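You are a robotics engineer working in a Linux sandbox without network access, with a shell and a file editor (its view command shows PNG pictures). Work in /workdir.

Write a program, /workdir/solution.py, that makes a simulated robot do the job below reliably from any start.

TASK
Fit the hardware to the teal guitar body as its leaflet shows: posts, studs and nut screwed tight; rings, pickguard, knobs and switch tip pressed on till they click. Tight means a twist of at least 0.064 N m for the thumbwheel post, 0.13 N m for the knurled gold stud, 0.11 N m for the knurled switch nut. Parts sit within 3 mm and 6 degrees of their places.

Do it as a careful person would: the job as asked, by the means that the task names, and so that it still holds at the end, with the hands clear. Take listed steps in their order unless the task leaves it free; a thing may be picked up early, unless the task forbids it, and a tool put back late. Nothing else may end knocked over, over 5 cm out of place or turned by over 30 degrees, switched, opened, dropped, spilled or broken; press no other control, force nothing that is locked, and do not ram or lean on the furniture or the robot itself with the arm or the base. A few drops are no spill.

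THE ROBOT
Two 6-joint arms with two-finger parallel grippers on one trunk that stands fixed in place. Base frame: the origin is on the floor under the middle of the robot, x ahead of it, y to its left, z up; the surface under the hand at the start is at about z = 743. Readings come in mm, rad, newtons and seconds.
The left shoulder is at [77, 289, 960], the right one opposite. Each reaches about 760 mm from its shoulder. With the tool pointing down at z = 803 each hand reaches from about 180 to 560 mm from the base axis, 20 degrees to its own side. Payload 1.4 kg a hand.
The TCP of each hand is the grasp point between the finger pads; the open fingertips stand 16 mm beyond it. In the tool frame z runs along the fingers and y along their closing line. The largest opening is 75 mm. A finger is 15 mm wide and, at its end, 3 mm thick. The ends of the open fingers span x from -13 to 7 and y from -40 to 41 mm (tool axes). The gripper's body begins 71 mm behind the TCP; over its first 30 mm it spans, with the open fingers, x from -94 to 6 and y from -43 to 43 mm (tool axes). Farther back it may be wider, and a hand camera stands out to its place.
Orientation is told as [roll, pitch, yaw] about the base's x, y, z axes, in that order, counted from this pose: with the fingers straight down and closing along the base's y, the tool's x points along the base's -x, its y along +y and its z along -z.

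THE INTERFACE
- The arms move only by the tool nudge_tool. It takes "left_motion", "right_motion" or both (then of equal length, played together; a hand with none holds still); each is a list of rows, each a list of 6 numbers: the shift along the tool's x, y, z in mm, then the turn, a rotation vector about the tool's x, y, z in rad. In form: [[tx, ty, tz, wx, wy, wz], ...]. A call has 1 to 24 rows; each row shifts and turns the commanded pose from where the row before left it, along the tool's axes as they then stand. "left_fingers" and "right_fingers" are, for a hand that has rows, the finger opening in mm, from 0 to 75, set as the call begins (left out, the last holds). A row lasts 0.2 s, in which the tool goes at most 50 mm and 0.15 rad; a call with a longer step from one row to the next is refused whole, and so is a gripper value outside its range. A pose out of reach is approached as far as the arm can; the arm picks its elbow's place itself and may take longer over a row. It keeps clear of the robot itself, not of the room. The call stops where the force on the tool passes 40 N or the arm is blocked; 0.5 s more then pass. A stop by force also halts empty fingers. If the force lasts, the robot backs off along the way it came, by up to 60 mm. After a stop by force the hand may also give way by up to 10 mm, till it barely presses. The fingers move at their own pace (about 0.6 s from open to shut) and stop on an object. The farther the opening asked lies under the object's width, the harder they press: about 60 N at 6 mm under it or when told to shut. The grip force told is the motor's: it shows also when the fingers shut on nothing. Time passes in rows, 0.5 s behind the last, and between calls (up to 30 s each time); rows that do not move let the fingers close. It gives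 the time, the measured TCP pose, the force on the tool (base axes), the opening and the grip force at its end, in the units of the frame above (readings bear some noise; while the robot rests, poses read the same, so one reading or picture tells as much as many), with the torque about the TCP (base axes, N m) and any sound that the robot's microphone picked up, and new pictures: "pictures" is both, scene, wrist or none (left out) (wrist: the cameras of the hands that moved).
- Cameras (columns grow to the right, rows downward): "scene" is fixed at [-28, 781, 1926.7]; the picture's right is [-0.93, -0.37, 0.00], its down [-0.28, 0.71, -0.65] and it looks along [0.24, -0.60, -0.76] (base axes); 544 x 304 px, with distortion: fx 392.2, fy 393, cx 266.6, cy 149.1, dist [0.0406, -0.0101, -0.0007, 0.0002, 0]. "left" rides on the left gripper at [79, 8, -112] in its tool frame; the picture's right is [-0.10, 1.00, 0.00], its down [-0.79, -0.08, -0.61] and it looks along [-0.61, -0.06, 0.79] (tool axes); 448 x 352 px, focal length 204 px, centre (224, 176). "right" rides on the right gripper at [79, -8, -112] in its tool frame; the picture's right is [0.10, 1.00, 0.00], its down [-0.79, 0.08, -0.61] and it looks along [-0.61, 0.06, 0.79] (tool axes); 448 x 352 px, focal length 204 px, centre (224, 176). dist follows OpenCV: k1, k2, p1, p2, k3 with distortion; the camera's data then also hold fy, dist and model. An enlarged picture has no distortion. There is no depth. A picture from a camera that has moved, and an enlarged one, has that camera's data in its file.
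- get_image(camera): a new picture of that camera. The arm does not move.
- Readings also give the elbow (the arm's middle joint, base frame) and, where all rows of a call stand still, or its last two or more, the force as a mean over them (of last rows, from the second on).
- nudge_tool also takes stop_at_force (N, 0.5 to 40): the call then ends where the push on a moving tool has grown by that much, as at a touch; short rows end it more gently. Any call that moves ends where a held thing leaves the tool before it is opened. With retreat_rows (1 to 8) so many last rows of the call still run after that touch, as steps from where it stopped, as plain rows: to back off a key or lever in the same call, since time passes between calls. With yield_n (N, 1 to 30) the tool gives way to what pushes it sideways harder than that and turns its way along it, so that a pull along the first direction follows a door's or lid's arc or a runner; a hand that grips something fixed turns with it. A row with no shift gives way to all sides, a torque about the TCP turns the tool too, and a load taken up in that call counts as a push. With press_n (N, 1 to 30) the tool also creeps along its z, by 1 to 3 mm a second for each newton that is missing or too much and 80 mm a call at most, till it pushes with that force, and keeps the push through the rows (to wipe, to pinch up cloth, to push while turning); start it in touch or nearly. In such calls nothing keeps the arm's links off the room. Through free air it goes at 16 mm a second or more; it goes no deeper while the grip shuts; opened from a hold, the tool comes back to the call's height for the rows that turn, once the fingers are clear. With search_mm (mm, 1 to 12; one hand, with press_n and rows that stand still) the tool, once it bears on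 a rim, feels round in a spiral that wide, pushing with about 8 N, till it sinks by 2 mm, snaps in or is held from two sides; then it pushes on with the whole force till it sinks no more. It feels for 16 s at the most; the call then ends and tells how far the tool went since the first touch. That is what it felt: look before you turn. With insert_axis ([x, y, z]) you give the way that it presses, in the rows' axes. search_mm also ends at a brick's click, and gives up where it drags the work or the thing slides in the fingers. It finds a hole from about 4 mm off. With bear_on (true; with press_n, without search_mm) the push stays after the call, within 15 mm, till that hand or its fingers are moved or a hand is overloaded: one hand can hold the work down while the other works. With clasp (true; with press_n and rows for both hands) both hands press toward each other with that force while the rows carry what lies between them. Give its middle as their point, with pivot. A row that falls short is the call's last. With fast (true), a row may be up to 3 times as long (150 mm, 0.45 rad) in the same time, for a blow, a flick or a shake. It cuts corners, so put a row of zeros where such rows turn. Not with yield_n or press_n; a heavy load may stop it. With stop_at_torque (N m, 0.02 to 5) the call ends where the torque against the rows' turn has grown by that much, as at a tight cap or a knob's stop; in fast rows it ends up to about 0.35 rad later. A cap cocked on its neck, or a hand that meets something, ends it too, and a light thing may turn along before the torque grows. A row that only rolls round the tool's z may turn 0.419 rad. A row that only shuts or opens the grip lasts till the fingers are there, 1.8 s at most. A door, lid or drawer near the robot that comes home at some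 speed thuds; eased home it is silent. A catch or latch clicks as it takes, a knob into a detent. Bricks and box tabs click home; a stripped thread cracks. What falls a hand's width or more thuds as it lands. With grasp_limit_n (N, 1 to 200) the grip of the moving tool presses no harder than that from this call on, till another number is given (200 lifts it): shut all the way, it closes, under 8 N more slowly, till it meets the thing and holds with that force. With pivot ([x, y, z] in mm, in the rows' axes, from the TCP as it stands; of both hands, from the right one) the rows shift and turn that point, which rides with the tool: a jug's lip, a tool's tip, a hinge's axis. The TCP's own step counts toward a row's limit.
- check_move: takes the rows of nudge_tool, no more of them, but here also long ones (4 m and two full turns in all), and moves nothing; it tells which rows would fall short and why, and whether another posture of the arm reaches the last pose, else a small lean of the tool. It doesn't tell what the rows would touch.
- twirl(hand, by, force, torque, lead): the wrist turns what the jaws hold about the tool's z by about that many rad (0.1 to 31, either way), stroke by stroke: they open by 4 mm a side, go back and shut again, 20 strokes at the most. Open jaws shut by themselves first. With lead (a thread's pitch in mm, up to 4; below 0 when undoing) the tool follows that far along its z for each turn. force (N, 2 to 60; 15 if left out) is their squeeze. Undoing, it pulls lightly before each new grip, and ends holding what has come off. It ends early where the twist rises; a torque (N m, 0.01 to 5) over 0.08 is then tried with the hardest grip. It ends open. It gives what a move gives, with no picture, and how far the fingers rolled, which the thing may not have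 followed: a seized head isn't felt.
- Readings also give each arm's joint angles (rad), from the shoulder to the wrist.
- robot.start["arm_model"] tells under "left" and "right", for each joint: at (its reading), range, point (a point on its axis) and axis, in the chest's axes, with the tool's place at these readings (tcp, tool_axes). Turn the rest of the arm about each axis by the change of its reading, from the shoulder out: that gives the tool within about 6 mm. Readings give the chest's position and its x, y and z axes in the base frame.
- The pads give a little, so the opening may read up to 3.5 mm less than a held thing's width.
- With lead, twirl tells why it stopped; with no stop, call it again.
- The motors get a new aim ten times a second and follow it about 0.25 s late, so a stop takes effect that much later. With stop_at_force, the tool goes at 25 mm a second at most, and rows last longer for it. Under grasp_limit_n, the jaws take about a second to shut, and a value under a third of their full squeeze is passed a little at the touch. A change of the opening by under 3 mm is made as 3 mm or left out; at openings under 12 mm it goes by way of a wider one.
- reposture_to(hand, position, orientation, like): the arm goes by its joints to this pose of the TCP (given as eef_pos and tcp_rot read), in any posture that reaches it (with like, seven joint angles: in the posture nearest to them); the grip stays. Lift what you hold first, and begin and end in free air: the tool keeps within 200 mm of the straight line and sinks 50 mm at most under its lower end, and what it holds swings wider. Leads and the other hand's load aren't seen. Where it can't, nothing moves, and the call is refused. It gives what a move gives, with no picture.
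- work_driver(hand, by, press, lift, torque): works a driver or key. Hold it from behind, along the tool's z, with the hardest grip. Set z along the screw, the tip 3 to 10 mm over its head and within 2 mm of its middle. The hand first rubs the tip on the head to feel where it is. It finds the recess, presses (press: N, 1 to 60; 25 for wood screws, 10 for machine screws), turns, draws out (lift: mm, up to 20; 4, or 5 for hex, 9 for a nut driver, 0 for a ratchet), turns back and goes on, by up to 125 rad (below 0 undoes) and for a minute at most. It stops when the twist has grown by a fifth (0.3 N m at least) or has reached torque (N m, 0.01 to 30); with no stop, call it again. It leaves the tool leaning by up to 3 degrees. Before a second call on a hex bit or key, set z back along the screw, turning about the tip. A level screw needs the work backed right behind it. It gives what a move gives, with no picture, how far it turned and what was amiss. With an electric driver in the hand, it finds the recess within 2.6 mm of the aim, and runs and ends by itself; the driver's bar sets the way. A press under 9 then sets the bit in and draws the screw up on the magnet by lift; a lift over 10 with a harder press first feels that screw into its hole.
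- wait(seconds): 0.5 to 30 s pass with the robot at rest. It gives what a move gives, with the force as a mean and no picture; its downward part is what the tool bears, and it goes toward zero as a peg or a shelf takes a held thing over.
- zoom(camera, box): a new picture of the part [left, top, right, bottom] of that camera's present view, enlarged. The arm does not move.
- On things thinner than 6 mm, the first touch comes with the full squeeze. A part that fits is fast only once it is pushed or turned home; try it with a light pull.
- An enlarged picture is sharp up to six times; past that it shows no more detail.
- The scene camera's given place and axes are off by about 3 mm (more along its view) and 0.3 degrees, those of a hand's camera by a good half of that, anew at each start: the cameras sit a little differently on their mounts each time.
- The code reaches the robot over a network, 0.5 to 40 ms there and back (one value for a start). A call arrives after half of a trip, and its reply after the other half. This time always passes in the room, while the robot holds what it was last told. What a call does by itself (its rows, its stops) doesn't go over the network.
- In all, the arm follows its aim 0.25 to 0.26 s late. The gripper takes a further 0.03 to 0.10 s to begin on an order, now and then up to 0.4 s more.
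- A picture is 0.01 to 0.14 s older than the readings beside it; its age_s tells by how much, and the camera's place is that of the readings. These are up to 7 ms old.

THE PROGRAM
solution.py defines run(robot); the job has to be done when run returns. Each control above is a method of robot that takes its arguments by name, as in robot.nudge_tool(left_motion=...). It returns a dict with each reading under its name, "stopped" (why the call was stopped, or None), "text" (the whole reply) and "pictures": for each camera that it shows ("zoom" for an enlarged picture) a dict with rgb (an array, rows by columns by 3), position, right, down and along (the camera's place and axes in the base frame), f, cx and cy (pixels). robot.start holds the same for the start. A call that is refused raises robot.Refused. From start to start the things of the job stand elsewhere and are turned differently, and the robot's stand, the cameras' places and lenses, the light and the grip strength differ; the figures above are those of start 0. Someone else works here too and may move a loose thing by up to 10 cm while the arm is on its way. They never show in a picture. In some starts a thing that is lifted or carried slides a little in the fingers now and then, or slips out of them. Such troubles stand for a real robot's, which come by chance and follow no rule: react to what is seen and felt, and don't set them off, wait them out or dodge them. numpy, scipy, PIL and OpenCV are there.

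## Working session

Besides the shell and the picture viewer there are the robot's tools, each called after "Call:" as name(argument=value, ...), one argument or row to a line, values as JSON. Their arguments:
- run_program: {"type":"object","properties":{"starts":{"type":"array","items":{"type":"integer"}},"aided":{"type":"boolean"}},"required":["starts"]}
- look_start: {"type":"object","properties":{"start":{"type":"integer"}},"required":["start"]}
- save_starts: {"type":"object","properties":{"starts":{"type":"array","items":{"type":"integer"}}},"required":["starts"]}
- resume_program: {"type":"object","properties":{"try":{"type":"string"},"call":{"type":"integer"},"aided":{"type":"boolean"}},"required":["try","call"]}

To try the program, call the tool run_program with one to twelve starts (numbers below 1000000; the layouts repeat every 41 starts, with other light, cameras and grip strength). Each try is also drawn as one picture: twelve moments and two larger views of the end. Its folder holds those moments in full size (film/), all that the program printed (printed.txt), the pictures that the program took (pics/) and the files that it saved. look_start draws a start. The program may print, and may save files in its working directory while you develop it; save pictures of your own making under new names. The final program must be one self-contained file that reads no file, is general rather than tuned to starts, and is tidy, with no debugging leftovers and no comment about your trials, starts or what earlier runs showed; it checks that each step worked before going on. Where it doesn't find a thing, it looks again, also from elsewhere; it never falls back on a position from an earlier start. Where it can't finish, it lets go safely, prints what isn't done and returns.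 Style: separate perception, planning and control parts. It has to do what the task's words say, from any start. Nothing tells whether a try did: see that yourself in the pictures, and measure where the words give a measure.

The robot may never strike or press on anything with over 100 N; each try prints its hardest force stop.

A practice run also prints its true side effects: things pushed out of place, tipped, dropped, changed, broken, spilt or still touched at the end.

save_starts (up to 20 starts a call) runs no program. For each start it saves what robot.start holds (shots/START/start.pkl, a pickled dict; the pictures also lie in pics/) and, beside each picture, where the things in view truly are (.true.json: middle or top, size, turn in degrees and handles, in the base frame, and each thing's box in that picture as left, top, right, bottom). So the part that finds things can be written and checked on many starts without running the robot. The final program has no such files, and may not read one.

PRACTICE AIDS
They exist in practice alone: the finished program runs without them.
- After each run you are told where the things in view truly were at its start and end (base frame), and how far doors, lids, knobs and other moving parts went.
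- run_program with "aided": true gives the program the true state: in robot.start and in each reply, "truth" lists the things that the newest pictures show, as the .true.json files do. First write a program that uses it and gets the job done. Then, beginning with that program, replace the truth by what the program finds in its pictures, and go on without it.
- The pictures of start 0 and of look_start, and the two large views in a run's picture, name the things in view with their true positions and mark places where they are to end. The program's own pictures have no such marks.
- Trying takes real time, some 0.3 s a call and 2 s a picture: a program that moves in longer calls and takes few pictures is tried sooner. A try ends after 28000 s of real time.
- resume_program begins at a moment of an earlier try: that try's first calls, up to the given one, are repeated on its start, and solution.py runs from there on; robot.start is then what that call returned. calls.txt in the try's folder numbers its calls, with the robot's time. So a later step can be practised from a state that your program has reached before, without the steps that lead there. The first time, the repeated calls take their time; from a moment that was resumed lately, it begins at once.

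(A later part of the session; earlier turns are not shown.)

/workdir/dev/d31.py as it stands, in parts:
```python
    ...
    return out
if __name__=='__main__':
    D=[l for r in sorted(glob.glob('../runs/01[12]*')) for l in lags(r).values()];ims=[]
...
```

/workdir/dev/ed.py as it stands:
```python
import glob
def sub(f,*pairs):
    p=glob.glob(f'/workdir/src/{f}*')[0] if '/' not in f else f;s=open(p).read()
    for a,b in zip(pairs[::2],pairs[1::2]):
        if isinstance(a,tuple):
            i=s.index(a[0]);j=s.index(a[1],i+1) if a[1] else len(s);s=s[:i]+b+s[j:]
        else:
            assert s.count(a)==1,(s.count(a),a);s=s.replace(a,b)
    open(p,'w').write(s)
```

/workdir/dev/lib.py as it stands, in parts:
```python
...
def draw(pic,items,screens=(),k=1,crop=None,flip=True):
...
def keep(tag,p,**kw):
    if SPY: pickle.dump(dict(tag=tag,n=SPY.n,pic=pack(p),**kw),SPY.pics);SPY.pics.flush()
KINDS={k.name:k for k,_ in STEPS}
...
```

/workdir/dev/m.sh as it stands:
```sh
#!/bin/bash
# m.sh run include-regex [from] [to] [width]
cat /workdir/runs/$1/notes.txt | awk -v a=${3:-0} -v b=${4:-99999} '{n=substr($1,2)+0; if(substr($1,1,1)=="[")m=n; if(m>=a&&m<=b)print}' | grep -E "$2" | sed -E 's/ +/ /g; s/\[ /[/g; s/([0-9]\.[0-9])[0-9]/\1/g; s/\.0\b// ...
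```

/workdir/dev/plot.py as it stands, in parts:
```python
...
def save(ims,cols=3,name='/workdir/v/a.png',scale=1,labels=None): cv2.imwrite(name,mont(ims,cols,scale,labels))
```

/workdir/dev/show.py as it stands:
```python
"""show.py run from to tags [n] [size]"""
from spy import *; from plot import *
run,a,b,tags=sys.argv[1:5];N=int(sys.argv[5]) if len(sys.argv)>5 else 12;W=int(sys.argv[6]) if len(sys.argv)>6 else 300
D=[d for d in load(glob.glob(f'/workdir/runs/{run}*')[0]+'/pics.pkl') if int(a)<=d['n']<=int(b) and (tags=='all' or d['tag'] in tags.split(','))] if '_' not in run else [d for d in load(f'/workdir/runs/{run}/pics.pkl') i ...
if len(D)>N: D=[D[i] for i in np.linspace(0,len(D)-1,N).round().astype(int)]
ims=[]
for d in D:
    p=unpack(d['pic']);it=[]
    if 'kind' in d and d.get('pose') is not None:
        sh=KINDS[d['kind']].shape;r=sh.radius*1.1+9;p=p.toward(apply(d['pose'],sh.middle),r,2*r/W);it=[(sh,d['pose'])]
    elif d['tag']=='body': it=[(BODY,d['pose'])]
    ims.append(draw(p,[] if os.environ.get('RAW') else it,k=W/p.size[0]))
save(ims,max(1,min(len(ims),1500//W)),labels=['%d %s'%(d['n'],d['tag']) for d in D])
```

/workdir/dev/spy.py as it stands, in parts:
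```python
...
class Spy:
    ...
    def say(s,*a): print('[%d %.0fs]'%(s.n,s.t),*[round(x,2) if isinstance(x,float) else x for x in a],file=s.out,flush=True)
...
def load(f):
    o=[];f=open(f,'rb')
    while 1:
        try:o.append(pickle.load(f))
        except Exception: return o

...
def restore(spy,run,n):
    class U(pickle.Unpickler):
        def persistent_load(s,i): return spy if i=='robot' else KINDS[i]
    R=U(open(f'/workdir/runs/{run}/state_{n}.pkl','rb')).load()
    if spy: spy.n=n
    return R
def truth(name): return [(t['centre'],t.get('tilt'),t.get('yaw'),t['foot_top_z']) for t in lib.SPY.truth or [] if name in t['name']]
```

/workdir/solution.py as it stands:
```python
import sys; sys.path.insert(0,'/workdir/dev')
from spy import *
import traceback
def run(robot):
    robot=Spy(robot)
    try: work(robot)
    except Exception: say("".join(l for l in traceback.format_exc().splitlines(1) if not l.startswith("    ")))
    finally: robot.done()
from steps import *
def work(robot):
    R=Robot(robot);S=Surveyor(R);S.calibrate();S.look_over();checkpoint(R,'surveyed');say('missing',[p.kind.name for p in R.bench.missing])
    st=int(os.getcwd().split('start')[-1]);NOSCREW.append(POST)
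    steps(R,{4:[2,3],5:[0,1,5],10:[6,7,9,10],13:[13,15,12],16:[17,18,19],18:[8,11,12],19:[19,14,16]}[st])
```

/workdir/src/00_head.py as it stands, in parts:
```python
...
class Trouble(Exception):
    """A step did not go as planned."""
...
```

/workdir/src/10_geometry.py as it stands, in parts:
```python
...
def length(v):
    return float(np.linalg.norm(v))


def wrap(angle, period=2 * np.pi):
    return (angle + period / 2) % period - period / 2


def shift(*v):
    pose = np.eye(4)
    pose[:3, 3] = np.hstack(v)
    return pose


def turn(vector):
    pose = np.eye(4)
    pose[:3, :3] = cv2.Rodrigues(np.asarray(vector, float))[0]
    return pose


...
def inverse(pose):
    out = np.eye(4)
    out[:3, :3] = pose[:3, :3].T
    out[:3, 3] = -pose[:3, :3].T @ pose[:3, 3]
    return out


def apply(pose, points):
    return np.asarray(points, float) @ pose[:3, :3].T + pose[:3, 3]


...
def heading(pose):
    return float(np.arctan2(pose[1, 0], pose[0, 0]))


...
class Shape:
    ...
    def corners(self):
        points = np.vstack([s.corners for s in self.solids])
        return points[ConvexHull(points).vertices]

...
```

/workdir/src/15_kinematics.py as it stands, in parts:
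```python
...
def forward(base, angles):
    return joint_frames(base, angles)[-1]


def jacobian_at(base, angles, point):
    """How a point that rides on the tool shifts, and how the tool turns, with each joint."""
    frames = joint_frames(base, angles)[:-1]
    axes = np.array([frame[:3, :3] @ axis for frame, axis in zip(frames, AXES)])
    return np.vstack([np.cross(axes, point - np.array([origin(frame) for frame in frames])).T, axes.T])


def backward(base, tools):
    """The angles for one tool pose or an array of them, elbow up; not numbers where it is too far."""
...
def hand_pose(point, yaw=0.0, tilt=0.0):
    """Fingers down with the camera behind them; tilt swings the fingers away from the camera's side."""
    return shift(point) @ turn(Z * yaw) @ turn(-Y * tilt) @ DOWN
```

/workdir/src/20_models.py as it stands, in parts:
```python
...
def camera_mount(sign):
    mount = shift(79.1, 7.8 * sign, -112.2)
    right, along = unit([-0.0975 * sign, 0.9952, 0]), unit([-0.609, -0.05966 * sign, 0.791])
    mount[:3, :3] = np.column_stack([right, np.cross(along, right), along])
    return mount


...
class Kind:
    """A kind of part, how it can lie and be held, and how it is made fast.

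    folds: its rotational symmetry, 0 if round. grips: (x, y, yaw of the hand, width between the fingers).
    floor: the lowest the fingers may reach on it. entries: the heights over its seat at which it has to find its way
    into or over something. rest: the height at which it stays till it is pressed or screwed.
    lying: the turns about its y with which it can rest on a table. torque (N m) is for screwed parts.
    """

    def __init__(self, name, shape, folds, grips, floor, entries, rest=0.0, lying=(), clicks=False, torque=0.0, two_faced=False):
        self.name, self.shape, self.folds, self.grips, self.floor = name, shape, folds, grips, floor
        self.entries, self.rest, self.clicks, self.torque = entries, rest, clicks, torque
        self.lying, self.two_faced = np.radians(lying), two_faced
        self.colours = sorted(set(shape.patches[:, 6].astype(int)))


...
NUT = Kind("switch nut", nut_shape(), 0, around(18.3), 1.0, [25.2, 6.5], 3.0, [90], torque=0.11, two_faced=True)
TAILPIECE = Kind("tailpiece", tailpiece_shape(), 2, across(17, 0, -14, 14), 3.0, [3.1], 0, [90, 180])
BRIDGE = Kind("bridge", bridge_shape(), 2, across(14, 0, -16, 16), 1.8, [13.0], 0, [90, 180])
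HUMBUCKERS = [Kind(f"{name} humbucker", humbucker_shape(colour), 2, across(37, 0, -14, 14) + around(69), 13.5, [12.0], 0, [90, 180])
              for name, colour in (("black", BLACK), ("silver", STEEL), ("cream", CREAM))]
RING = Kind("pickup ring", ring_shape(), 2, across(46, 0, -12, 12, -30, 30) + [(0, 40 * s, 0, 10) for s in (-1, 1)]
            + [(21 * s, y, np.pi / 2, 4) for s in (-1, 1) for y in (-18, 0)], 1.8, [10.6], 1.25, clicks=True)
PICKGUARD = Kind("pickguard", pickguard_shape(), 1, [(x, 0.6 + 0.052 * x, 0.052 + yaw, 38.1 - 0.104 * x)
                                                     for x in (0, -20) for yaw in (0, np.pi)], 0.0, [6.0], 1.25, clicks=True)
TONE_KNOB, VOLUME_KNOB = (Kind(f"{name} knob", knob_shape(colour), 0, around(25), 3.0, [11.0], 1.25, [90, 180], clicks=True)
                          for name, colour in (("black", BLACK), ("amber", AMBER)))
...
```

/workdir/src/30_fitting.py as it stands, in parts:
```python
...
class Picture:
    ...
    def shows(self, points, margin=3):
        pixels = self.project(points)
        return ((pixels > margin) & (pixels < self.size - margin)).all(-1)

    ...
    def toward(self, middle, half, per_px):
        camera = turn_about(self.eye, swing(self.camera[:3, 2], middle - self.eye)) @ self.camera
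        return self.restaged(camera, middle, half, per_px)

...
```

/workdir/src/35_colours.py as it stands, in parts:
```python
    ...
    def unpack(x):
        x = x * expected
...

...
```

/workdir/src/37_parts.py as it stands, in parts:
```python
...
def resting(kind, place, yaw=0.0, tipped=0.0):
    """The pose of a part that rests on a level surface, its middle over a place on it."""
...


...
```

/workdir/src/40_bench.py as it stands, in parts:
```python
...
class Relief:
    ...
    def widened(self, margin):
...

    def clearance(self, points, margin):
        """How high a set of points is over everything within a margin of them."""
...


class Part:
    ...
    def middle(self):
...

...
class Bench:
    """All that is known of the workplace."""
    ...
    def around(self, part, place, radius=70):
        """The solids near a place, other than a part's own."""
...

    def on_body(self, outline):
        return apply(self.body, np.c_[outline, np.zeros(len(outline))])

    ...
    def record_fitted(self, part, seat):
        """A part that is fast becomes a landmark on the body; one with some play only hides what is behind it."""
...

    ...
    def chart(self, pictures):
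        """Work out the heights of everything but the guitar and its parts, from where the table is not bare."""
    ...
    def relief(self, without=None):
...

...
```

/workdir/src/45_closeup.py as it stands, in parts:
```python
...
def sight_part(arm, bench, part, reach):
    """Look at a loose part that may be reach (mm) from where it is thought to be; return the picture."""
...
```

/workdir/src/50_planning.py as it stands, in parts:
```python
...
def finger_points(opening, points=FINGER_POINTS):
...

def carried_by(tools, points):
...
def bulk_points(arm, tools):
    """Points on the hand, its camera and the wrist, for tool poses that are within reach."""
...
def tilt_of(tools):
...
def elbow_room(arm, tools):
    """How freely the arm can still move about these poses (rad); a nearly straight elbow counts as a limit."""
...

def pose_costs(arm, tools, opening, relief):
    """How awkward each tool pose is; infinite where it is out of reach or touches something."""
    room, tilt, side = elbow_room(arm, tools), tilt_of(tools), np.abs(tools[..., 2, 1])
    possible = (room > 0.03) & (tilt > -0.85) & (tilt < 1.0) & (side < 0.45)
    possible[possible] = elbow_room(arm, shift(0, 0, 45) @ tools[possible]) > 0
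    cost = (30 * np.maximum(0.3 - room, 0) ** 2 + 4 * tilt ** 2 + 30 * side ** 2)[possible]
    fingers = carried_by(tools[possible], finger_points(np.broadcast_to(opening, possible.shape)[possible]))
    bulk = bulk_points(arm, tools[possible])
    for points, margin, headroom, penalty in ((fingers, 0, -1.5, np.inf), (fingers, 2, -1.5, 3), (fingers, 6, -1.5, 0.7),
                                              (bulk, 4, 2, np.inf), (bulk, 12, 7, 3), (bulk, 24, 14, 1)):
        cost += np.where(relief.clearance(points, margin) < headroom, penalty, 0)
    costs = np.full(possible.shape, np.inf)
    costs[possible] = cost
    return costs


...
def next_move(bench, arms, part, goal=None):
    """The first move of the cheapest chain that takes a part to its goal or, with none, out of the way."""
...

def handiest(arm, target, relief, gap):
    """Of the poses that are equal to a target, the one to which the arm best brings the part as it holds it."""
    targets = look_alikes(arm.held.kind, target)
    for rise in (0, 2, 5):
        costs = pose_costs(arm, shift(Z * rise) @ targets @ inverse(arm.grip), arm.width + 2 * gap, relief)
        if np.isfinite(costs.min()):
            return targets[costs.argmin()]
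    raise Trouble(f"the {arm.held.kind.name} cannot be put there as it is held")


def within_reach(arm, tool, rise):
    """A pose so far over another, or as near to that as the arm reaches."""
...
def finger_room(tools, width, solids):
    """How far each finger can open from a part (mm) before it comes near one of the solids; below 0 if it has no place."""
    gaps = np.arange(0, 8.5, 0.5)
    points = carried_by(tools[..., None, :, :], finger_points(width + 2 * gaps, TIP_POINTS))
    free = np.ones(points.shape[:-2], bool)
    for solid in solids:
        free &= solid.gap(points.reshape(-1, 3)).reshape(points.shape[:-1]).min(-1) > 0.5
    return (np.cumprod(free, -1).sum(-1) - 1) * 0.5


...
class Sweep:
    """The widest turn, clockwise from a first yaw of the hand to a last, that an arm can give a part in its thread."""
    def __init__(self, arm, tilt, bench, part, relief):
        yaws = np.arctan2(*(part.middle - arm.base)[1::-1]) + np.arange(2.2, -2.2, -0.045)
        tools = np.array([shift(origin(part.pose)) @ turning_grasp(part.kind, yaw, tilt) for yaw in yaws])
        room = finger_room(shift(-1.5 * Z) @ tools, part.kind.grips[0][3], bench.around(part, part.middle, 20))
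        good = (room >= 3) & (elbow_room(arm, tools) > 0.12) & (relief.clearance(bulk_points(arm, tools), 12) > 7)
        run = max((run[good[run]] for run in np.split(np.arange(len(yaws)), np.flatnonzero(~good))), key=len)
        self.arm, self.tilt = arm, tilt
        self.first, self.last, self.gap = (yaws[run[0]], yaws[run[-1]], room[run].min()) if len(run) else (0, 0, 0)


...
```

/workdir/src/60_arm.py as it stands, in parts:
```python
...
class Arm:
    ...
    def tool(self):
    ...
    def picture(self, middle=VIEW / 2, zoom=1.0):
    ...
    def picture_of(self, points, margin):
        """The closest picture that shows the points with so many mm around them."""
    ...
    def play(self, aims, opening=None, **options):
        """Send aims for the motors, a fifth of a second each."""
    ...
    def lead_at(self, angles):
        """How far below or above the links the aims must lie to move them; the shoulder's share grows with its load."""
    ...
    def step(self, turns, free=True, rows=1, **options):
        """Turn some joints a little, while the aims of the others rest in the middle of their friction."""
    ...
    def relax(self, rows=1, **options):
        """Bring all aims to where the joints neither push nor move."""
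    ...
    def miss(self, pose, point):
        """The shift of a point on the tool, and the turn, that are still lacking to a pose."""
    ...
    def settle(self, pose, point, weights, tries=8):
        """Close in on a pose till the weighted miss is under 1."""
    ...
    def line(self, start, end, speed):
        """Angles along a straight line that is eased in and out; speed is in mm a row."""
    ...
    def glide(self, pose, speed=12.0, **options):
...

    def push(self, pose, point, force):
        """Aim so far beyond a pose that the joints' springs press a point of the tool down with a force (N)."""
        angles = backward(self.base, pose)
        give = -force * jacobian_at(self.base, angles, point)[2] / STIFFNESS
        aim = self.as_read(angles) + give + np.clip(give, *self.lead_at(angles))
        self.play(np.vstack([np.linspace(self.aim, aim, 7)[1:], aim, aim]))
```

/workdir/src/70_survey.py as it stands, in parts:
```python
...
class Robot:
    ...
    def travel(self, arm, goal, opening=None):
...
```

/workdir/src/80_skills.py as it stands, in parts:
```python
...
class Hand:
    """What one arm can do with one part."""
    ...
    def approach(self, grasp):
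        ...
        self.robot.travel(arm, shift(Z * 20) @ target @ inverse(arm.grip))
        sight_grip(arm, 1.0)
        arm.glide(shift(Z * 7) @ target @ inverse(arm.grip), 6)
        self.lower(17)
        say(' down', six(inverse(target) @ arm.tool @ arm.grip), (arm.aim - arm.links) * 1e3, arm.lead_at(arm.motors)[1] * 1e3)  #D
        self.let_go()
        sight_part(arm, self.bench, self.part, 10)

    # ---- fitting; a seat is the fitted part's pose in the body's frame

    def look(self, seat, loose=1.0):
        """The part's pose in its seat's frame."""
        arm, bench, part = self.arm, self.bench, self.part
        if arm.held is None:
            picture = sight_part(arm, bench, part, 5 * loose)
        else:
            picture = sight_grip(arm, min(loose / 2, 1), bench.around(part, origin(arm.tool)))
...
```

View /workdir/v/a.png

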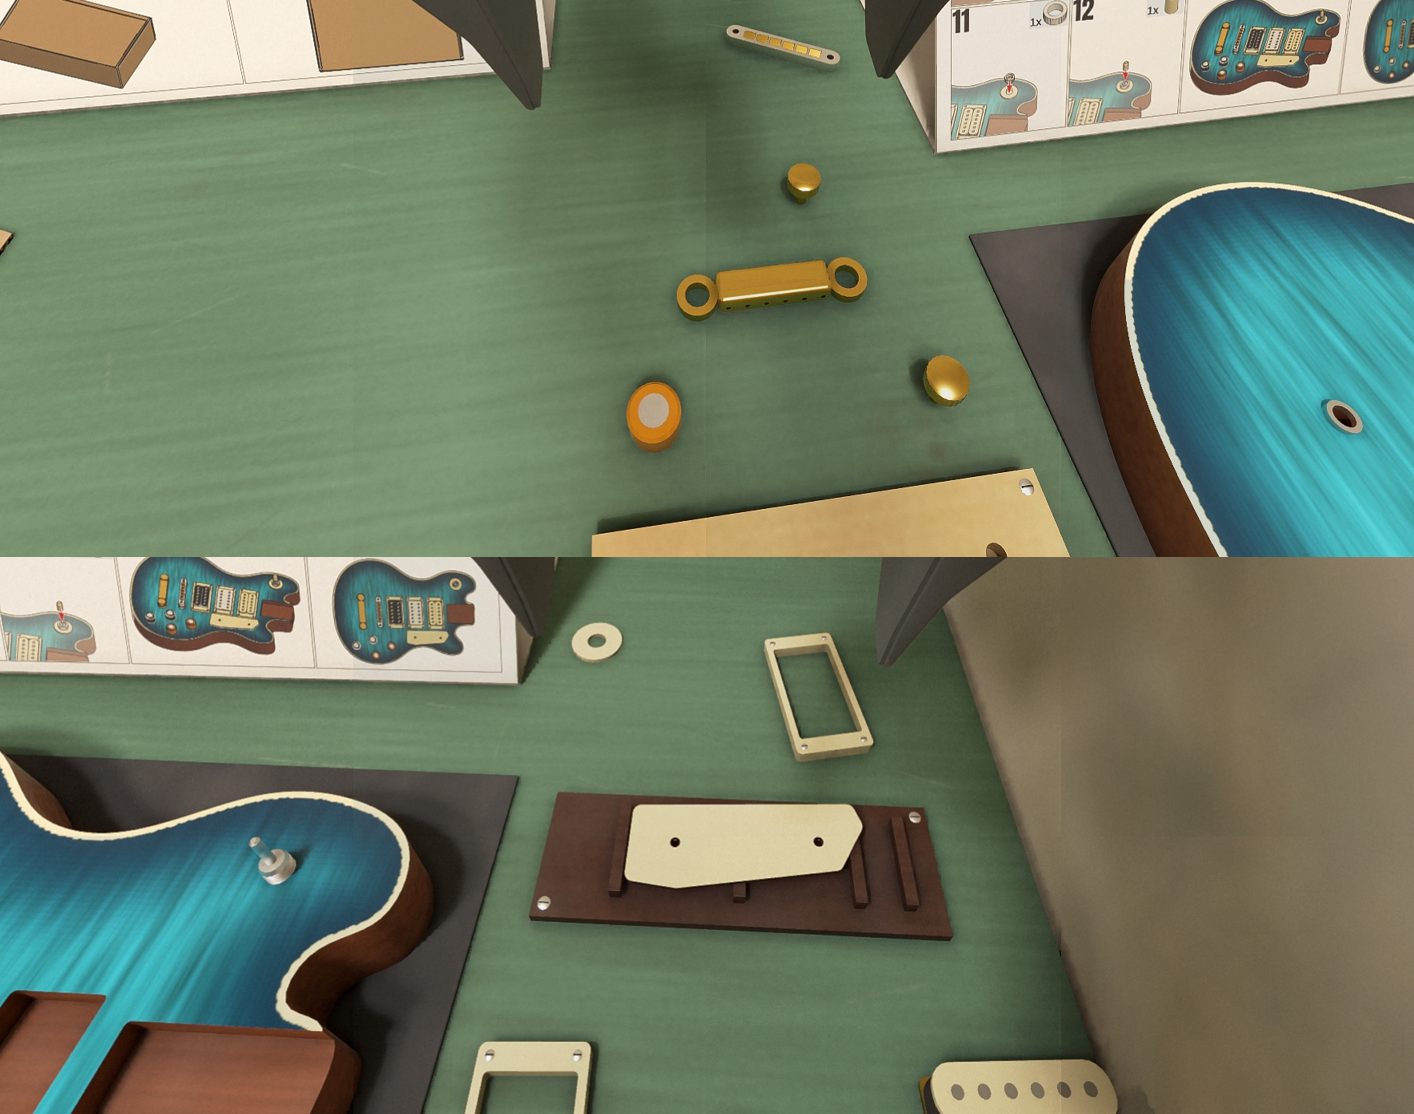

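```bash
cd /workdir/dev; cat > d53.py <<'EOF'
from spy import *; from plot import *
R=restore(None,'021_start4',103);b=R.bench
P=[unpack(d['pic']) for d in load('../runs/021_start4/pics.pkl') if d['tag']=='survey'];b.chart(P)
h=b.relief().widened(0)-b.table;im=cv2.applyColorMap(np.uint8(np.clip(np.sqrt(np.abs(h))*14,0,255)),cv2.COLORMAP_TURBO)
m=np.array([758,113,744.])
ims=[np.ascontiguousarray(im[:200:-1,-200:350:-1])]+[draw(p.toward(m,150,1),[]) for p in P if p.shows(m)]
save(ims,4)
C=load('../runs/021_start4/calls.pkl');S=set()
for c in C[:103]:
    for t in c[4].get('truth') or []: S.add((t['name'],tuple(t.get('centre') or t.get('top')),tuple(t['size']),t.get('yaw')))
for s in sorted(S):
    if 'knob' in s[0] or not any(k in s[0] for k in ('ring','humb','stud','post','tailp','bridge','guard')): print(s)
EOF
python d53.py
```

```text
('amber volume knob', (524.0, 301.0, 748.0), (25.0, 25.0, 16.0), -159.0)
('amber volume knob', (759.0, 118.0, 748.0), (25.0, 25.0, 16.0), -143.0)
('black tone knob', (321.0, 346.0, 748.0), (25.0, 25.0, 16.0), 8.0)
('round switch plate', (646.0, -556.0, 741.0), (34.0, 34.0, 3.0), 149.0)
```

View /workdir/v/a.png

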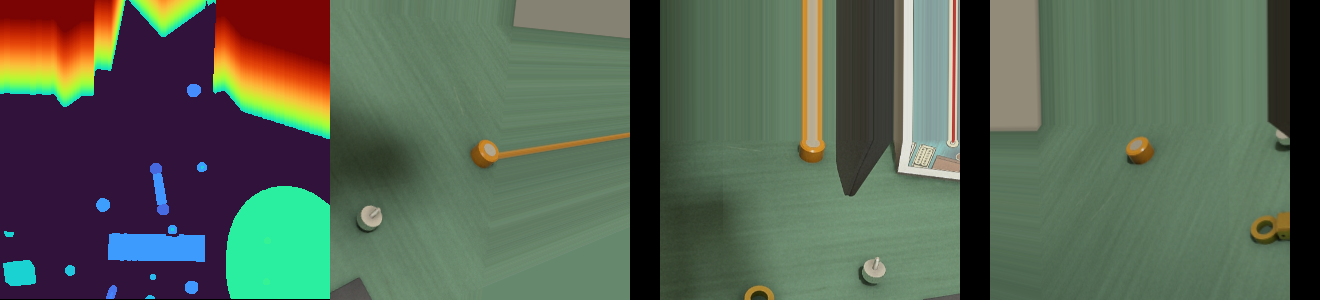

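```bash
cd /workdir/dev; python - <<'EOF'
import json,glob,numpy as np
from spy import load
for st in range(20):
    N={}
    for g in sorted(glob.glob(f'/workdir/shots/{st}/pics/*.true.json')):
        d=json.load(open(g))
        for t in (d if isinstance(d,list) else d.get('things',d)): N[(t['name'],tuple(t.get('centre',t.get('top',[]))))]=t
    for f in glob.glob(f'/workdir/runs/0[12]1_start{st}/calls.pkl'):
        for c in load(f)[:100]:
            for t in c[4].get('truth') or []: N[(t['name'],tuple(t['centre']))]=t
    o=[]
    for (n,c),t in N.items():
        r=min(np.hypot(c[0]-60,c[1]-s*300) for s in (1,-1))
        if r>660: o.append((round(r),n.split()[-1],int(c[0]),int(c[1]),int(t['yaw'])))
    print(st,len(N),min(t['foot_top_z'][0] for t in N.values()),sorted(o)[::-1])
EOF
```

```text
0 16 740.0 [(681, 'ring', 734, -398, 101)]
1 18 740.0 []
2 17 738.0 []
3 18 732.0 [(683, 'stud', 743, 290, 179)]
4 17 740.0 [(722, 'knob', 759, 118, -143)]
5 18 740.0 []
6 16 739.0 []
7 16 739.0 []
8 16 739.0 [(708, 'tailpiece', 736, 88, 47)]
9 16 738.0 [(731, 'ring', 712, -631, 145), (662, 'tailpiece', 688, 92, -112)]
10 17 740.0 []
11 18 738.0 []
12 16 739.0 []
13 17 740.0 []
14 16 740.0 [(683, 'ring', 687, -570, -24)]
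15 16 737.0 []
16 16 740.0 [(684, 'bridge', 742, 247, -29)]
17 16 737.0 [(666, 'ring', 710, -444, -177)]
18 16 740.0 [(695, 'ring', 741, -440, 88)]
19 17 740.0 [(716, 'tailpiece', 736, 65, 124), (683, 'ring', 685, -575, 120)]
```

```bash
cd /workdir/dev; cat > e.py <<'EOF'
from ed import sub
sub('50',
'''    free = np.ones(points.shape[:-2], bool)
    for solid in solids:
        free &= solid.gap(points.reshape(-1, 3)).reshape(points.shape[:-1]).min(-1) > 0.5
    return (np.cumprod(free, -1).sum(-1) - 1) * 0.5
''','''    free = np.ones(points.shape[:-1], bool)
    for solid in solids:
        near = ((points > solid.corners.min(0) - 1) & (points < solid.corners.max(0) + 1)).all(-1)
        free[near] &= solid.gap(points[near]) > 0.5
    return (np.cumprod(free.all(-1), -1).sum(-1) - 1) * 0.5
''',
'''        room = finger_room(shift(-1.5 * Z) @ tools, part.kind.grips[0][3], bench.around(part, part.middle, 20))
        good = (room >= 3) & (elbow_room(arm, tools) > 0.12)''','''        room = finger_room(shift(-1.5 * Z) @ tools, part.kind.grips[0][3], bench.beside(part))
        good = (room >= 3) & (elbow_room(arm, tools) > 0.06)''')
sub('40','''    def on_body(''','''    def beside(self, part):
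        """The solids near a part that rise above its foot."""
        foot = apply(part.pose, part.kind.shape.corners)[:, 2].min()
        return [s for s in self.around(part, part.middle, part.kind.shape.radius + 12) if s.corners[:, 2].max() > foot + 2.5]

    def on_body(''')
EOF
python e.py; cat > d54.py <<'EOF'
"""planner on true layouts"""
from spy import *
class FA:
    def __init__(s,side): s.side=side;s.sign=1 if side=='left' else -1;s.base=np.array([60,300.*s.sign,959.9]);s.mount=camera_mount(s.sign)
    def as_read(s,q): return q
NAMES={'amber volume knob':VOLUME_KNOB,'black tone knob':TONE_KNOB,'cream pickguard':PICKGUARD,'gold tailpiece':TAILPIECE,'knurled gold stud':STUD,'round switch plate':PLATE,'saddle bridge':BRIDGE,**KINDS}
def layout(st):
    N={}
    for g in sorted(glob.glob(f'/workdir/shots/{st}/pics/*.true.json')):
        d=json.load(open(g))
        for t in (d if isinstance(d,list) else d.get('things',d)): N[(t['name'],tuple(t['centre']))]=t
    b=Bench(shift(416,-180,785)@turn(-Z*np.pi/2));b.ground[:]=740;b.green[:]=GRID[...,0]>230;b.green[GRID[...,1]<-650]=0
    b.ground[GRID[...,1]<-690]=1300
    for t in N.values():
        k=NAMES.get(t['name'])
        if k:
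            p=next(p for p in b.missing if p.kind is k);p.pose=resting(k,np.r_[t['centre'][:2],753.5 if k is PICKGUARD else 740],np.radians(t['yaw']))
    return b
arms=[FA('left'),FA('right')]
if __name__=='__main__':
  for st in range(20):
    b=layout(st);s0=lib.say
    for part,(k,seat) in zip(b.parts,STEPS):
        if part.pose is not None and min(length((part.middle-a.base)[:2]) for a in arms)>540:
            L=[];lib.say=lambda*a:L.append(a);a=min(arms,key=lambda a:length(part.middle-a.base));v=(part.middle-a.base)[:2]
            try: next_move(b,arms,part,b.body@seat)
            except Trouble as e: print(st,k.name,round(length(v)),round(np.degrees(wrap(heading(part.pose)+np.pi/2-np.arctan2(v[1],v[0]),np.pi))))
            lib.say=s0
        if k.torque and st==0:
            part.pose=b.body@seat;t=time.time();r=b.relief(part)
            print('   ',k.name[-4:],[round(s.first-s.last,2) for a in arms for tl in (0,.1,.2,.3,.45) for s in [Sweep(a,tl,b,part,r)]].__repr__().replace('np.float64',''),round(time.time()-t,2))
        b.record_fitted(part,seat)
EOF
time python d54.py
```

```text
    post [0, 0, 0, (1.26), (2.29), (4.14), (4.05), (3.96), (3.87), (3.69)] 0.65
    post [(1.08), (4.05), (3.96), (3.87), (3.69), (4.14), (4.05), (3.96), (3.87), (3.69)] 0.52
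    stud [0, 0, (1.12), (1.12), (1.21), (0.54), (1.08), (1.08), (1.12), (1.17)] 1.32
    stud [(0.31), (0.58), (0.81), (0.9), (0.94), (0.31), (0.58), (0.76), (0.85), (0.94)] 1.29
     nut [0, 0, 0, 0, 0, (4.14), (4.05), (3.96), (3.87), (3.69)] 0.71
3 tailpiece 562 -80
4 amber knob 722 -38
5 tailpiece 602 -76
8 tailpiece 708 -26
9 bridge 557 -79
9 pickup ring 731 82
9 pickguard 569 18
16 bridge 684 65
19 tailpiece 716 53
19 pickup ring 683 54
real	1m46.811s
user	1m48.770s
sys	0m0.584s
```

```bash
cd /workdir/dev; cat > e.py <<'EOF'
from ed import sub
sub('20',
'''torque (N m) is for screwed parts.
    """
''','''torque (N m) is for screwed parts.
    hooks: where a fingertip can draw it along the table, if not by the middle of its top.
    """
''',
'''rest=0.0, lying=(), clicks=False, torque=0.0, two_faced=False):''','''rest=0.0, lying=(), clicks=False, torque=0.0,
                 two_faced=False, hooks=()):''',
"self.lying, self.two_faced = np.radians(lying), two_faced","self.lying, self.two_faced, self.hooks = np.radians(lying), two_faced, hooks",
"[3.1], 0, [90, 180])","[3.1], 0, [90, 180],\n                 hooks=[(0, y, 6.8) for y in (-41, 41)])",
"[13.0], 0, [90, 180])\nHUM","[13.0], 0, [90, 180],\n              hooks=[(0, y, 9) for y in (-37, 37)])\nHUM",
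"[10.6], 1.25, clicks=True)","[10.6], 1.25, clicks=True,\n            hooks=[(x, y, 8) for x in (-10, 10) for y in (-26, 26)])",
"0.0, [6.0], 1.25, clicks=True)","0.0, [6.0], 1.25,\n                 clicks=True, hooks=[(x, 0, 2.7) for x in (-46, 46)])")
sub('50',
("def pose_costs","@cache"),'''def tightness(arm, tools, opening, relief):
    """How near each tool pose is to the arm's limits or to other things; infinite where it cannot be taken."""
    room = elbow_room(arm, tools)
    possible = room > 0.03
    cost = 30 * np.maximum(0.3 - room[possible], 0) ** 2
    fingers = carried_by(tools[possible], finger_points(np.broadcast_to(opening, possible.shape)[possible]))
    bulk = bulk_points(arm, tools[possible])
    for points, margin, headroom, penalty in ((fingers, 0, -1.5, np.inf), (fingers, 2, -1.5, 3), (fingers, 6, -1.5, 0.7),
                                              (bulk, 4, 2, np.inf), (bulk, 12, 7, 3), (bulk, 24, 14, 1)):
        cost += np.where(relief.clearance(points, margin) < headroom, penalty, 0)
    costs = np.full(possible.shape, np.inf)
    costs[possible] = cost
    return costs


def pose_costs(arm, tools, opening, relief):
    """How awkward it is to hold a part with the tool in each of these poses."""
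    tilt, side = tilt_of(tools), np.abs(tools[..., 2, 1])
    sensible = (tilt > -0.85) & (tilt < 1.0) & (side < 0.45)
    costs = np.where(sensible, 4 * tilt ** 2 + 30 * side ** 2, np.inf)
    costs[sensible] += tightness(arm, tools[sensible], np.broadcast_to(opening, costs.shape)[sensible], relief)
    return costs


''',
"def handiest",'''def best_drag(bench, arm, part):
    """How the shut fingertips draw a part nearer: the tool's pose in the part's frame as they touch it, and their way."""
    kind, relief = part.kind, bench.relief(part)
    corners = apply(part.pose, kind.shape.corners)
    hooks = apply(part.pose, kind.hooks) if kind.hooks else [np.r_[part.middle[:2], corners[:, 2].max()]]
    hook = min(hooks, key=lambda place: length(place - arm.base))
    outward = np.arctan2(*(hook - arm.base)[1::-1])
    tools = np.array([hand_pose(0 * Z, outward, tilt) @ turn(Z * roll)
                      for tilt in np.arange(0.3, 1.2, 0.04) for roll in np.linspace(-1.6, 1.6, 9)])
    tips = carried_by(tools, finger_points(0, TIP_POINTS))
    lowest = tips[..., 2:] < tips[..., 2:].min(1, keepdims=True) + 0.7
    tools[:, :3, 3] = hook - (tips * lowest).sum(1) / lowest.sum(1)
    afloat = Z * max(bench.table - corners[:, 2].min(), 0)
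    options = []
    for span in (30,) if kind is PICKGUARD else (80, 50, 25):
        for bend in (0, -0.35, 0.35, -0.7, 0.7):
            way = apply(turn(Z * (outward + bend)), -X * span)
            stops = afloat + np.linspace(0, 1, 6)[:, None] * way
            costs = np.max([tightness(arm, shift(stop) @ tools, 0, relief) for stop in stops], 0) + 2 * tools[:, 2, 2]
            costs += abs(bend) - span / 20 + 6 * (relief.clearance(corners + stops[1:, None], 0) < -5).mean()
            options.append((costs.min(), inverse(part.pose) @ tools[costs.argmin()], way))
    cost, touch, way = min(options, key=lambda option: option[0])
    say('drag', kind.name, cost, way, 'tilt', np.arccos(-touch[2, 2]), 'side', touch[2, 1])  #D
    if np.isinf(cost):
        raise Trouble(f"the {kind.name} is out of reach")
    return touch, way


def handiest''')
sub('60',
('''    def push(''',None),'''    def pressing(self, angles, point, force):
        """Aims so far beyond some angles that the joints' springs press a point of the tool down with a force (N)."""
        give = -force * jacobian_at(self.base, angles, apply(forward(self.base, angles), point))[2] / STIFFNESS
        return self.as_read(angles) + give + np.clip(give, *self.lead_at(angles))

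    def push(self, pose, point, force):
        aim = self.pressing(backward(self.base, pose), point, force)
        self.play(np.vstack([np.linspace(self.aim, aim, 7)[1:], aim, aim]))
''')
sub('80',
"    # ---- fitting;",'''    def draw_nearer(self):
        """Slide a part that is too far to be gripped along the table, under the shut fingertips."""
        arm, part = self.arm, self.part
        self.approach(best_drag(self.bench, arm, part)[0])
        touch, way = best_drag(self.bench, arm, part)
        self.robot.travel(arm, within_reach(arm, part.pose @ touch, 16))
        sight_part(arm, self.bench, part, 8)
        start = part.pose @ touch
        arm.glide(shift(Z * 6) @ start, 5, opening=0, fingers_first=True)
        arm.settle(shift(Z * 5) @ start, PAD, np.diag([0.7, 0.7, 0.4, 15, 15, 15]), 5)
        arm.push(start, PAD, 3)
        say(' touch', arm.force, arm.miss(start, PAD)); keep('drag', arm.picture_of(apply(part.pose, self.kind.shape.corners), 20), kind=self.kind.name, pose=part.pose)  #D
        before = apply(arm.tool, PAD)
        arm.play([arm.pressing(angles, PAD, 3) for angles in arm.line(start, shift(way) @ start, 5)])
        arm.relax(3)
        part.pose = shift((apply(arm.tool, PAD) - before)[:2], 0) @ part.pose
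        say(' dragged', arm.force, arm.miss(shift(way) @ start, PAD)); keep('drag', arm.picture_of(apply(part.pose, self.kind.shape.corners), 20), kind=self.kind.name, pose=part.pose)  #D
        arm.glide(within_reach(arm, arm.tool, 40), 8)

    # ---- fitting;''')
EOF
python e.py; cd ..; cat dev/head.txt - > solution.py <<'EOF'
from steps import *
def work(robot):
    st=int(os.getcwd().split('start')[-1]);run=f'021_start{st}'
    R=restore(robot,run,{5:104,16:102}.get(st,103));b=R.bench
    b.chart([unpack(d['pic']) for d in load(f'/workdir/runs/{run}/pics.pkl') if d['tag']=='survey'])
    for k in {19:[TAILPIECE,RING,PICKGUARD],16:[BRIDGE,PLATE,STUD],4:[VOLUME_KNOB,NUT,TIP]}[st]:
        far=lambda p:min(length(p.middle-a.base) for a in R.arms)
        part=max((p for p in b.parts if p.kind is k),key=far);arm=min(R.arms,key=lambda a:length(part.middle-a.base));say('=====',k.name,part.middle,np.degrees(heading(part.pose)))
        try:
            Hand(R,arm,part).draw_nearer();keep('drag',arm.picture_of(apply(part.pose,k.shape.corners),30),kind=k.name,pose=part.pose);arm.picture();say('TRUTH',part.middle,truth(k.name.split()[-1]))
        except Trouble as e: say('TROUBLE',e)
EOF
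```

```text
(no output)
```

Call:
resume_program(
  try="021_start19",
  call=103,
  aided=true,
)

```text
start 19: the program ran to its end; ended at 159 s after 45 calls; force stops 0; side effects: none; picture: runs/022_start19/film.png
truly, at the start (base frame, mm): cream humbucker middle [296.0, -617.0, 751.0], turned -31.0 degrees; silver humbucker middle [293.0, -471.0, 751.0], turned -96.0 degrees; black humbucker middle [271.0, -536.0, 751.0], turned -99.0 degrees; saddle bridge middle [552.0, 164.0, 746.0], turned 1.0 degrees; gold tailpiece middle [736.0, 65.0, 747.0], turned 124.0 degrees; round switch plate middle [598.0, -653.0, 741.0], turned -162.0 degrees; thumbwheel post middle [383.0, 236.0, 755.0], turned -75.0 degrees; thumbwheel post middle [458.0, 296.0, 755.0], turned -22.0 degrees; knurled gold stud middle [499.0, 160.0, 753.0], turned -88.0 degrees; knurled gold stud middle [551.0, 274.0, 753.0], turned 72.0 degrees; pickup ring middle [685.0, -575.0, 744.0], turned 120.0 degrees; pickup ring middle [405.0, -502.0, 744.0], turned -135.0 degrees; pickup ring middle [431.0, -628.0, 744.0], turned -114.0 degrees; cream pickguard middle [536.0, -515.0, 755.0], turned -90.0 degrees; amber volume knob middle [690.0, 170.0, 748.0], turned -23.0 degrees; amber volume knob middle [319.0, 312.0, 748.0], turned 108.0 degrees
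truly, at the end (base frame, mm): cream humbucker middle [296.0, -617.0, 751.0], turned -31.0 degrees; silver humbucker middle [293.0, -471.0, 751.0], turned -96.0 degrees; black humbucker middle [271.0, -536.0, 751.0], turned -99.0 degrees; saddle bridge middle [552.0, 164.0, 746.0], turned 1.0 degrees; gold tailpiece middle [698.0, 63.0, 747.0], turned 95.0 degrees; round switch plate middle [598.0, -653.0, 741.0], turned -162.0 degrees; knurled gold stud middle [551.0, 274.0, 753.0], turned 72.0 degrees; pickup ring middle [629.0, -544.0, 744.0], turned 121.0 degrees; pickup ring middle [405.0, -502.0, 744.0], turned -135.0 degrees; pickup ring middle [431.0, -628.0, 744.0], turned -114.0 degrees; cream pickguard middle [534.0, -513.0, 755.0], turned -88.0 degrees; amber volume knob middle [690.0, 170.0, 748.0], turned -23.0 degrees; amber volume knob middle [319.0, 312.0, 748.0], turned 108.0 degrees; black tone knob middle [258.0, 119.0, 748.0], turned 49.0 degrees; black tone knob middle [338.0, 221.0, 748.0], turned -32.0 degrees; switch tip middle [573.0, 78.0, 749.0], turned -95.0 degrees
```

```bash
cd /workdir/dev; bash m.sh 022_start19 "drag|touch|part|=====|TROUBLE|>>|File|Err" 0 999 170; RAW=1 python show.py 022_start19 0 999 drag 9 330
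```

```text
[103 0s] ===== tailpiece [729.3 70.4 745.6] 123.8
[103 0s] drag tailpiece -4.5 [-74.3 29.5 0. ] tilt 0.7 side -0.6
[106 101s] part 16 sup 0.8 hue 0.9 merit 0.8 moved [2.5 -2.3 -2.8] lean 0 foot -4.7
[106 101s] drag tailpiece -4.4 [-74.2 29.7 0. ] tilt 0.7 side -0.6
[108 104s] part 8 sup 0.8 hue 0.9 merit 0.8 moved [-0.7 -0.8 -0.4] lean 0 foot -5.1
[111 109s] touch [-0.5 0.2 3.8] [1.9 -0.9 2.1 0. -0 0. ]
[114 114s] dragged [-0.8 -1. -0.5] [-0.5 4.5 7.7 -0. 0 0. ]
[118 116s] ===== pickup ring [681.7 -581.2 746.6] 120.1
[118 116s] drag pickup ring -5.4 [-72.1 34.6 0. ] tilt 0.6 side 0.6
[122 127s] part 16 sup 0.9 hue 0.9 merit 0.9 moved [-2.1 1.8 0.3] lean 0 foot 2.4
[122 127s] drag pickup ring -5.4 [-72.1 34.5 0. ] tilt 0.7 side 0.6
[124 130s] part 8 sup 0.9 hue 0.9 merit 0.9 moved [0.9 0.8 0.9 ] lean 0 foot 3.3
[127 135s] touch [-3.9 2.2 5.4] [2.8 -0.6 3 -0. -0 -0. ]
[130 140s] dragged [-1.2 0.7 -0.1] [-6.5 -0.4 1 0 0 -0. ]
[134 142s] ===== pickguard [532.5 -519.9 757.9] -90.7
[134 142s] drag pickguard -3.4 [-28.1 10.3 0. ] tilt 0.2 side -0.1
[137 148s] part 16 sup 1 hue 0.9 merit 1 moved [-1.3 1.6 -0.4] lean 0 foot 15.6
[137 148s] drag pickguard -3.4 [-28.1 10.2 0. ] tilt 0.3 side -0.2
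[139 150s] part 8 sup 1 hue 0.9 merit 1 moved [-0.3 0.1 0.1 ] lean 0 foot 15.8
[141 154s] touch [1.2 -0.3 3.3] [5.3 -2.6 5.5 -0 -0 0. ]
[144 157s] dragged [-2.7 1.2 0. ] [-8 2.4 6.6 0. 0 0. ]
```

View /workdir/v/a.png

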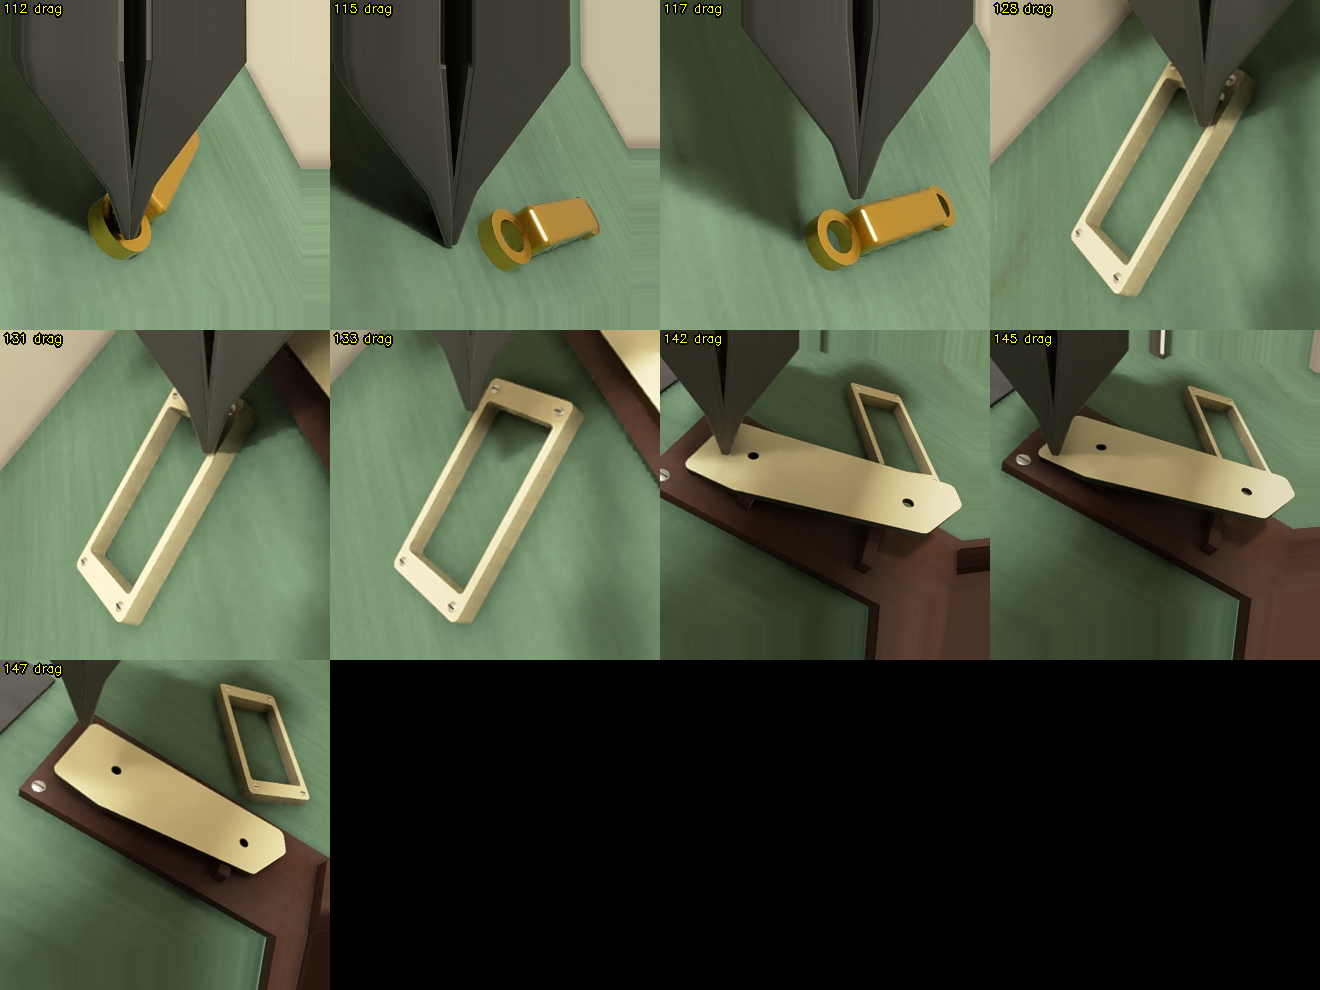

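```bash
cd /workdir; cat dev/head.txt - > solution.py <<'EOF'
from steps import *
def work(robot):
    st=int(os.getcwd().split('start')[-1]);run=f'021_start{st}'
    R=restore(robot,run,{5:104,16:102}.get(st,103));b=R.bench;a=R.left;rel=b.relief()
    best=max(((rel.clearance(np.array([a.base*[1,1,0]+[r*np.cos(az),r*np.sin(az),b.table] for r in range(470,690,10)]),m)>-1)*m,az) for az in np.arange(-.3,.6,.02) for m in (24,36,50,60,70))
    az=best[1];say(best);out=np.array([np.cos(az),np.sin(az),0])
    for tilt,roll,h in ((.7,0,15),(1.1,0,45),(1.3,0,72),(1.5,0,100),(1.2,1.57,40),(1.4,1.57,55)):
        p=a.base*[1,1,0]+out*(660 if tilt<1 else 670)+Z*(b.table+h);T=hand_pose(p,az,tilt)@turn(Z*roll)@shift(0,0,-16.3)
        try:
            R.travel(a,T,75)
            for i in range(22):
                z=a.tool[2,3];a.step(SHOULDER*5/600+SHOULDER*max((a.aim-a.links-a.lead_at(a.motors)[1])[1],0),False,2)
                if (a.aim-a.links-a.lead_at(a.motors)[1])[1]>.014: break
            B=bulk_points(a,a.tool);k=B[:,2].argmin()
            say('tilt',np.arccos(-a.tool[2,2]),roll,'tip h',apply(a.tool,finger_points(75))[:,2].min()-b.table,'tcp',a.tool[2,3]-b.table,'bulk',B[k,2]-b.table,apply(inverse(a.tool),B[k]),a.force,a.moment)
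            a.glide(shift(Z*40)@a.tool)
        except Trouble as e: say('TROUBLE',e)
EOF
```

```text
(no output)
```

Call:
resume_program(
  try="021_start19",
  call=103,
)

```text
start 19: the program ran to its end; ended at 169 s after 50 calls; force stops 0; side effects: none; picture: runs/023_start19/film.png
truly, at the start (base frame, mm): cream humbucker middle [296.0, -617.0, 751.0], turned -31.0 degrees; silver humbucker middle [293.0, -471.0, 751.0], turned -96.0 degrees; black humbucker middle [271.0, -536.0, 751.0], turned -99.0 degrees; saddle bridge middle [552.0, 164.0, 746.0], turned 1.0 degrees; gold tailpiece middle [736.0, 65.0, 747.0], turned 124.0 degrees; round switch plate middle [598.0, -653.0, 741.0], turned -162.0 degrees; thumbwheel post middle [383.0, 236.0, 755.0], turned -75.0 degrees; thumbwheel post middle [458.0, 296.0, 755.0], turned -22.0 degrees; knurled gold stud middle [499.0, 160.0, 753.0], turned -88.0 degrees; knurled gold stud middle [551.0, 274.0, 753.0], turned 72.0 degrees; pickup ring middle [685.0, -575.0, 744.0], turned 120.0 degrees; pickup ring middle [405.0, -502.0, 744.0], turned -135.0 degrees; pickup ring middle [431.0, -628.0, 744.0], turned -114.0 degrees; cream pickguard middle [536.0, -515.0, 755.0], turned -90.0 degrees; amber volume knob middle [690.0, 170.0, 748.0], turned -23.0 degrees; amber volume knob middle [319.0, 312.0, 748.0], turned 108.0 degrees
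truly, at the end (base frame, mm): cream humbucker middle [296.0, -617.0, 751.0], turned -31.0 degrees; silver humbucker middle [293.0, -471.0, 751.0], turned -96.0 degrees; black humbucker middle [271.0, -536.0, 751.0], turned -99.0 degrees; saddle bridge middle [552.0, 164.0, 746.0], turned 1.0 degrees; gold tailpiece middle [736.0, 65.0, 747.0], turned 124.0 degrees; round switch plate middle [598.0, -653.0, 741.0], turned -162.0 degrees; thumbwheel post middle [383.0, 236.0, 755.0], turned -75.0 degrees; thumbwheel post middle [458.0, 296.0, 755.0], turned -22.0 degrees; knurled gold stud middle [499.0, 160.0, 753.0], turned -88.0 degrees; knurled gold stud middle [551.0, 274.0, 753.0], turned 72.0 degrees; pickup ring middle [685.0, -575.0, 744.0], turned 120.0 degrees; pickup ring middle [405.0, -502.0, 744.0], turned -135.0 degrees; pickup ring middle [431.0, -628.0, 744.0], turned -114.0 degrees; cream pickguard middle [536.0, -515.0, 755.0], turned -90.0 degrees; amber volume knob middle [690.0, 170.0, 748.0], turned -23.0 degrees; amber volume knob middle [319.0, 312.0, 748.0], turned 108.0 degrees
```

```bash
cd /workdir/dev; cut -c1-200 ../runs/023*/notes.txt
```

```text
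[103 0s] (np.int64(36), np.float64(0.3400000000000006))
[114 108s] tilt 0.69 0 tip h -3.22 tcp 12.82 bulk 36.61 [  83.   25. -100.] [-1.2 -1.   5.4] [0.14 0.15 0.13]
[114 108s] TROUBLE a pose is out of the left arm's reach
[123 120s] tilt 1.06 0 tip h 11.78 tcp 24.36 bulk -6.71 [ 105.  -25. -124.] [-4.6 -2.1  4.9] [-0.12  0.29  0.05]
[131 129s] tilt 1.27 0 tip h 46.02 tcp 55.98 bulk -7.28 [ 105.   25. -124.] [-1.9  0.5  3.9] [-0.16  0.53 -0.06]
[138 138s] tilt 1.47 0 tip h 77.06 tcp 83.77 bulk -7.59 [ 105.  -25. -124.] [-3.6 -0.3  5.2] [-0.27  0.83 -0.06]
[144 151s] tilt 1.19 1.57 tip h -4.86 tcp 37.69 bulk 15.28 [-94. -46. -54.] [-3.  -0.8  3.4] [-0.07  0.12  0.01]
[152 168s] tilt 1.41 1.57 tip h -2.15 tcp 47.45 bulk 10.84 [  8. -46. -54.] [-1.9 -0.4  2.5] [-0.07  0.14  0.02]
[153 169s] real 36 cpu 1 {'nudge_tool': (50, 35)}
```

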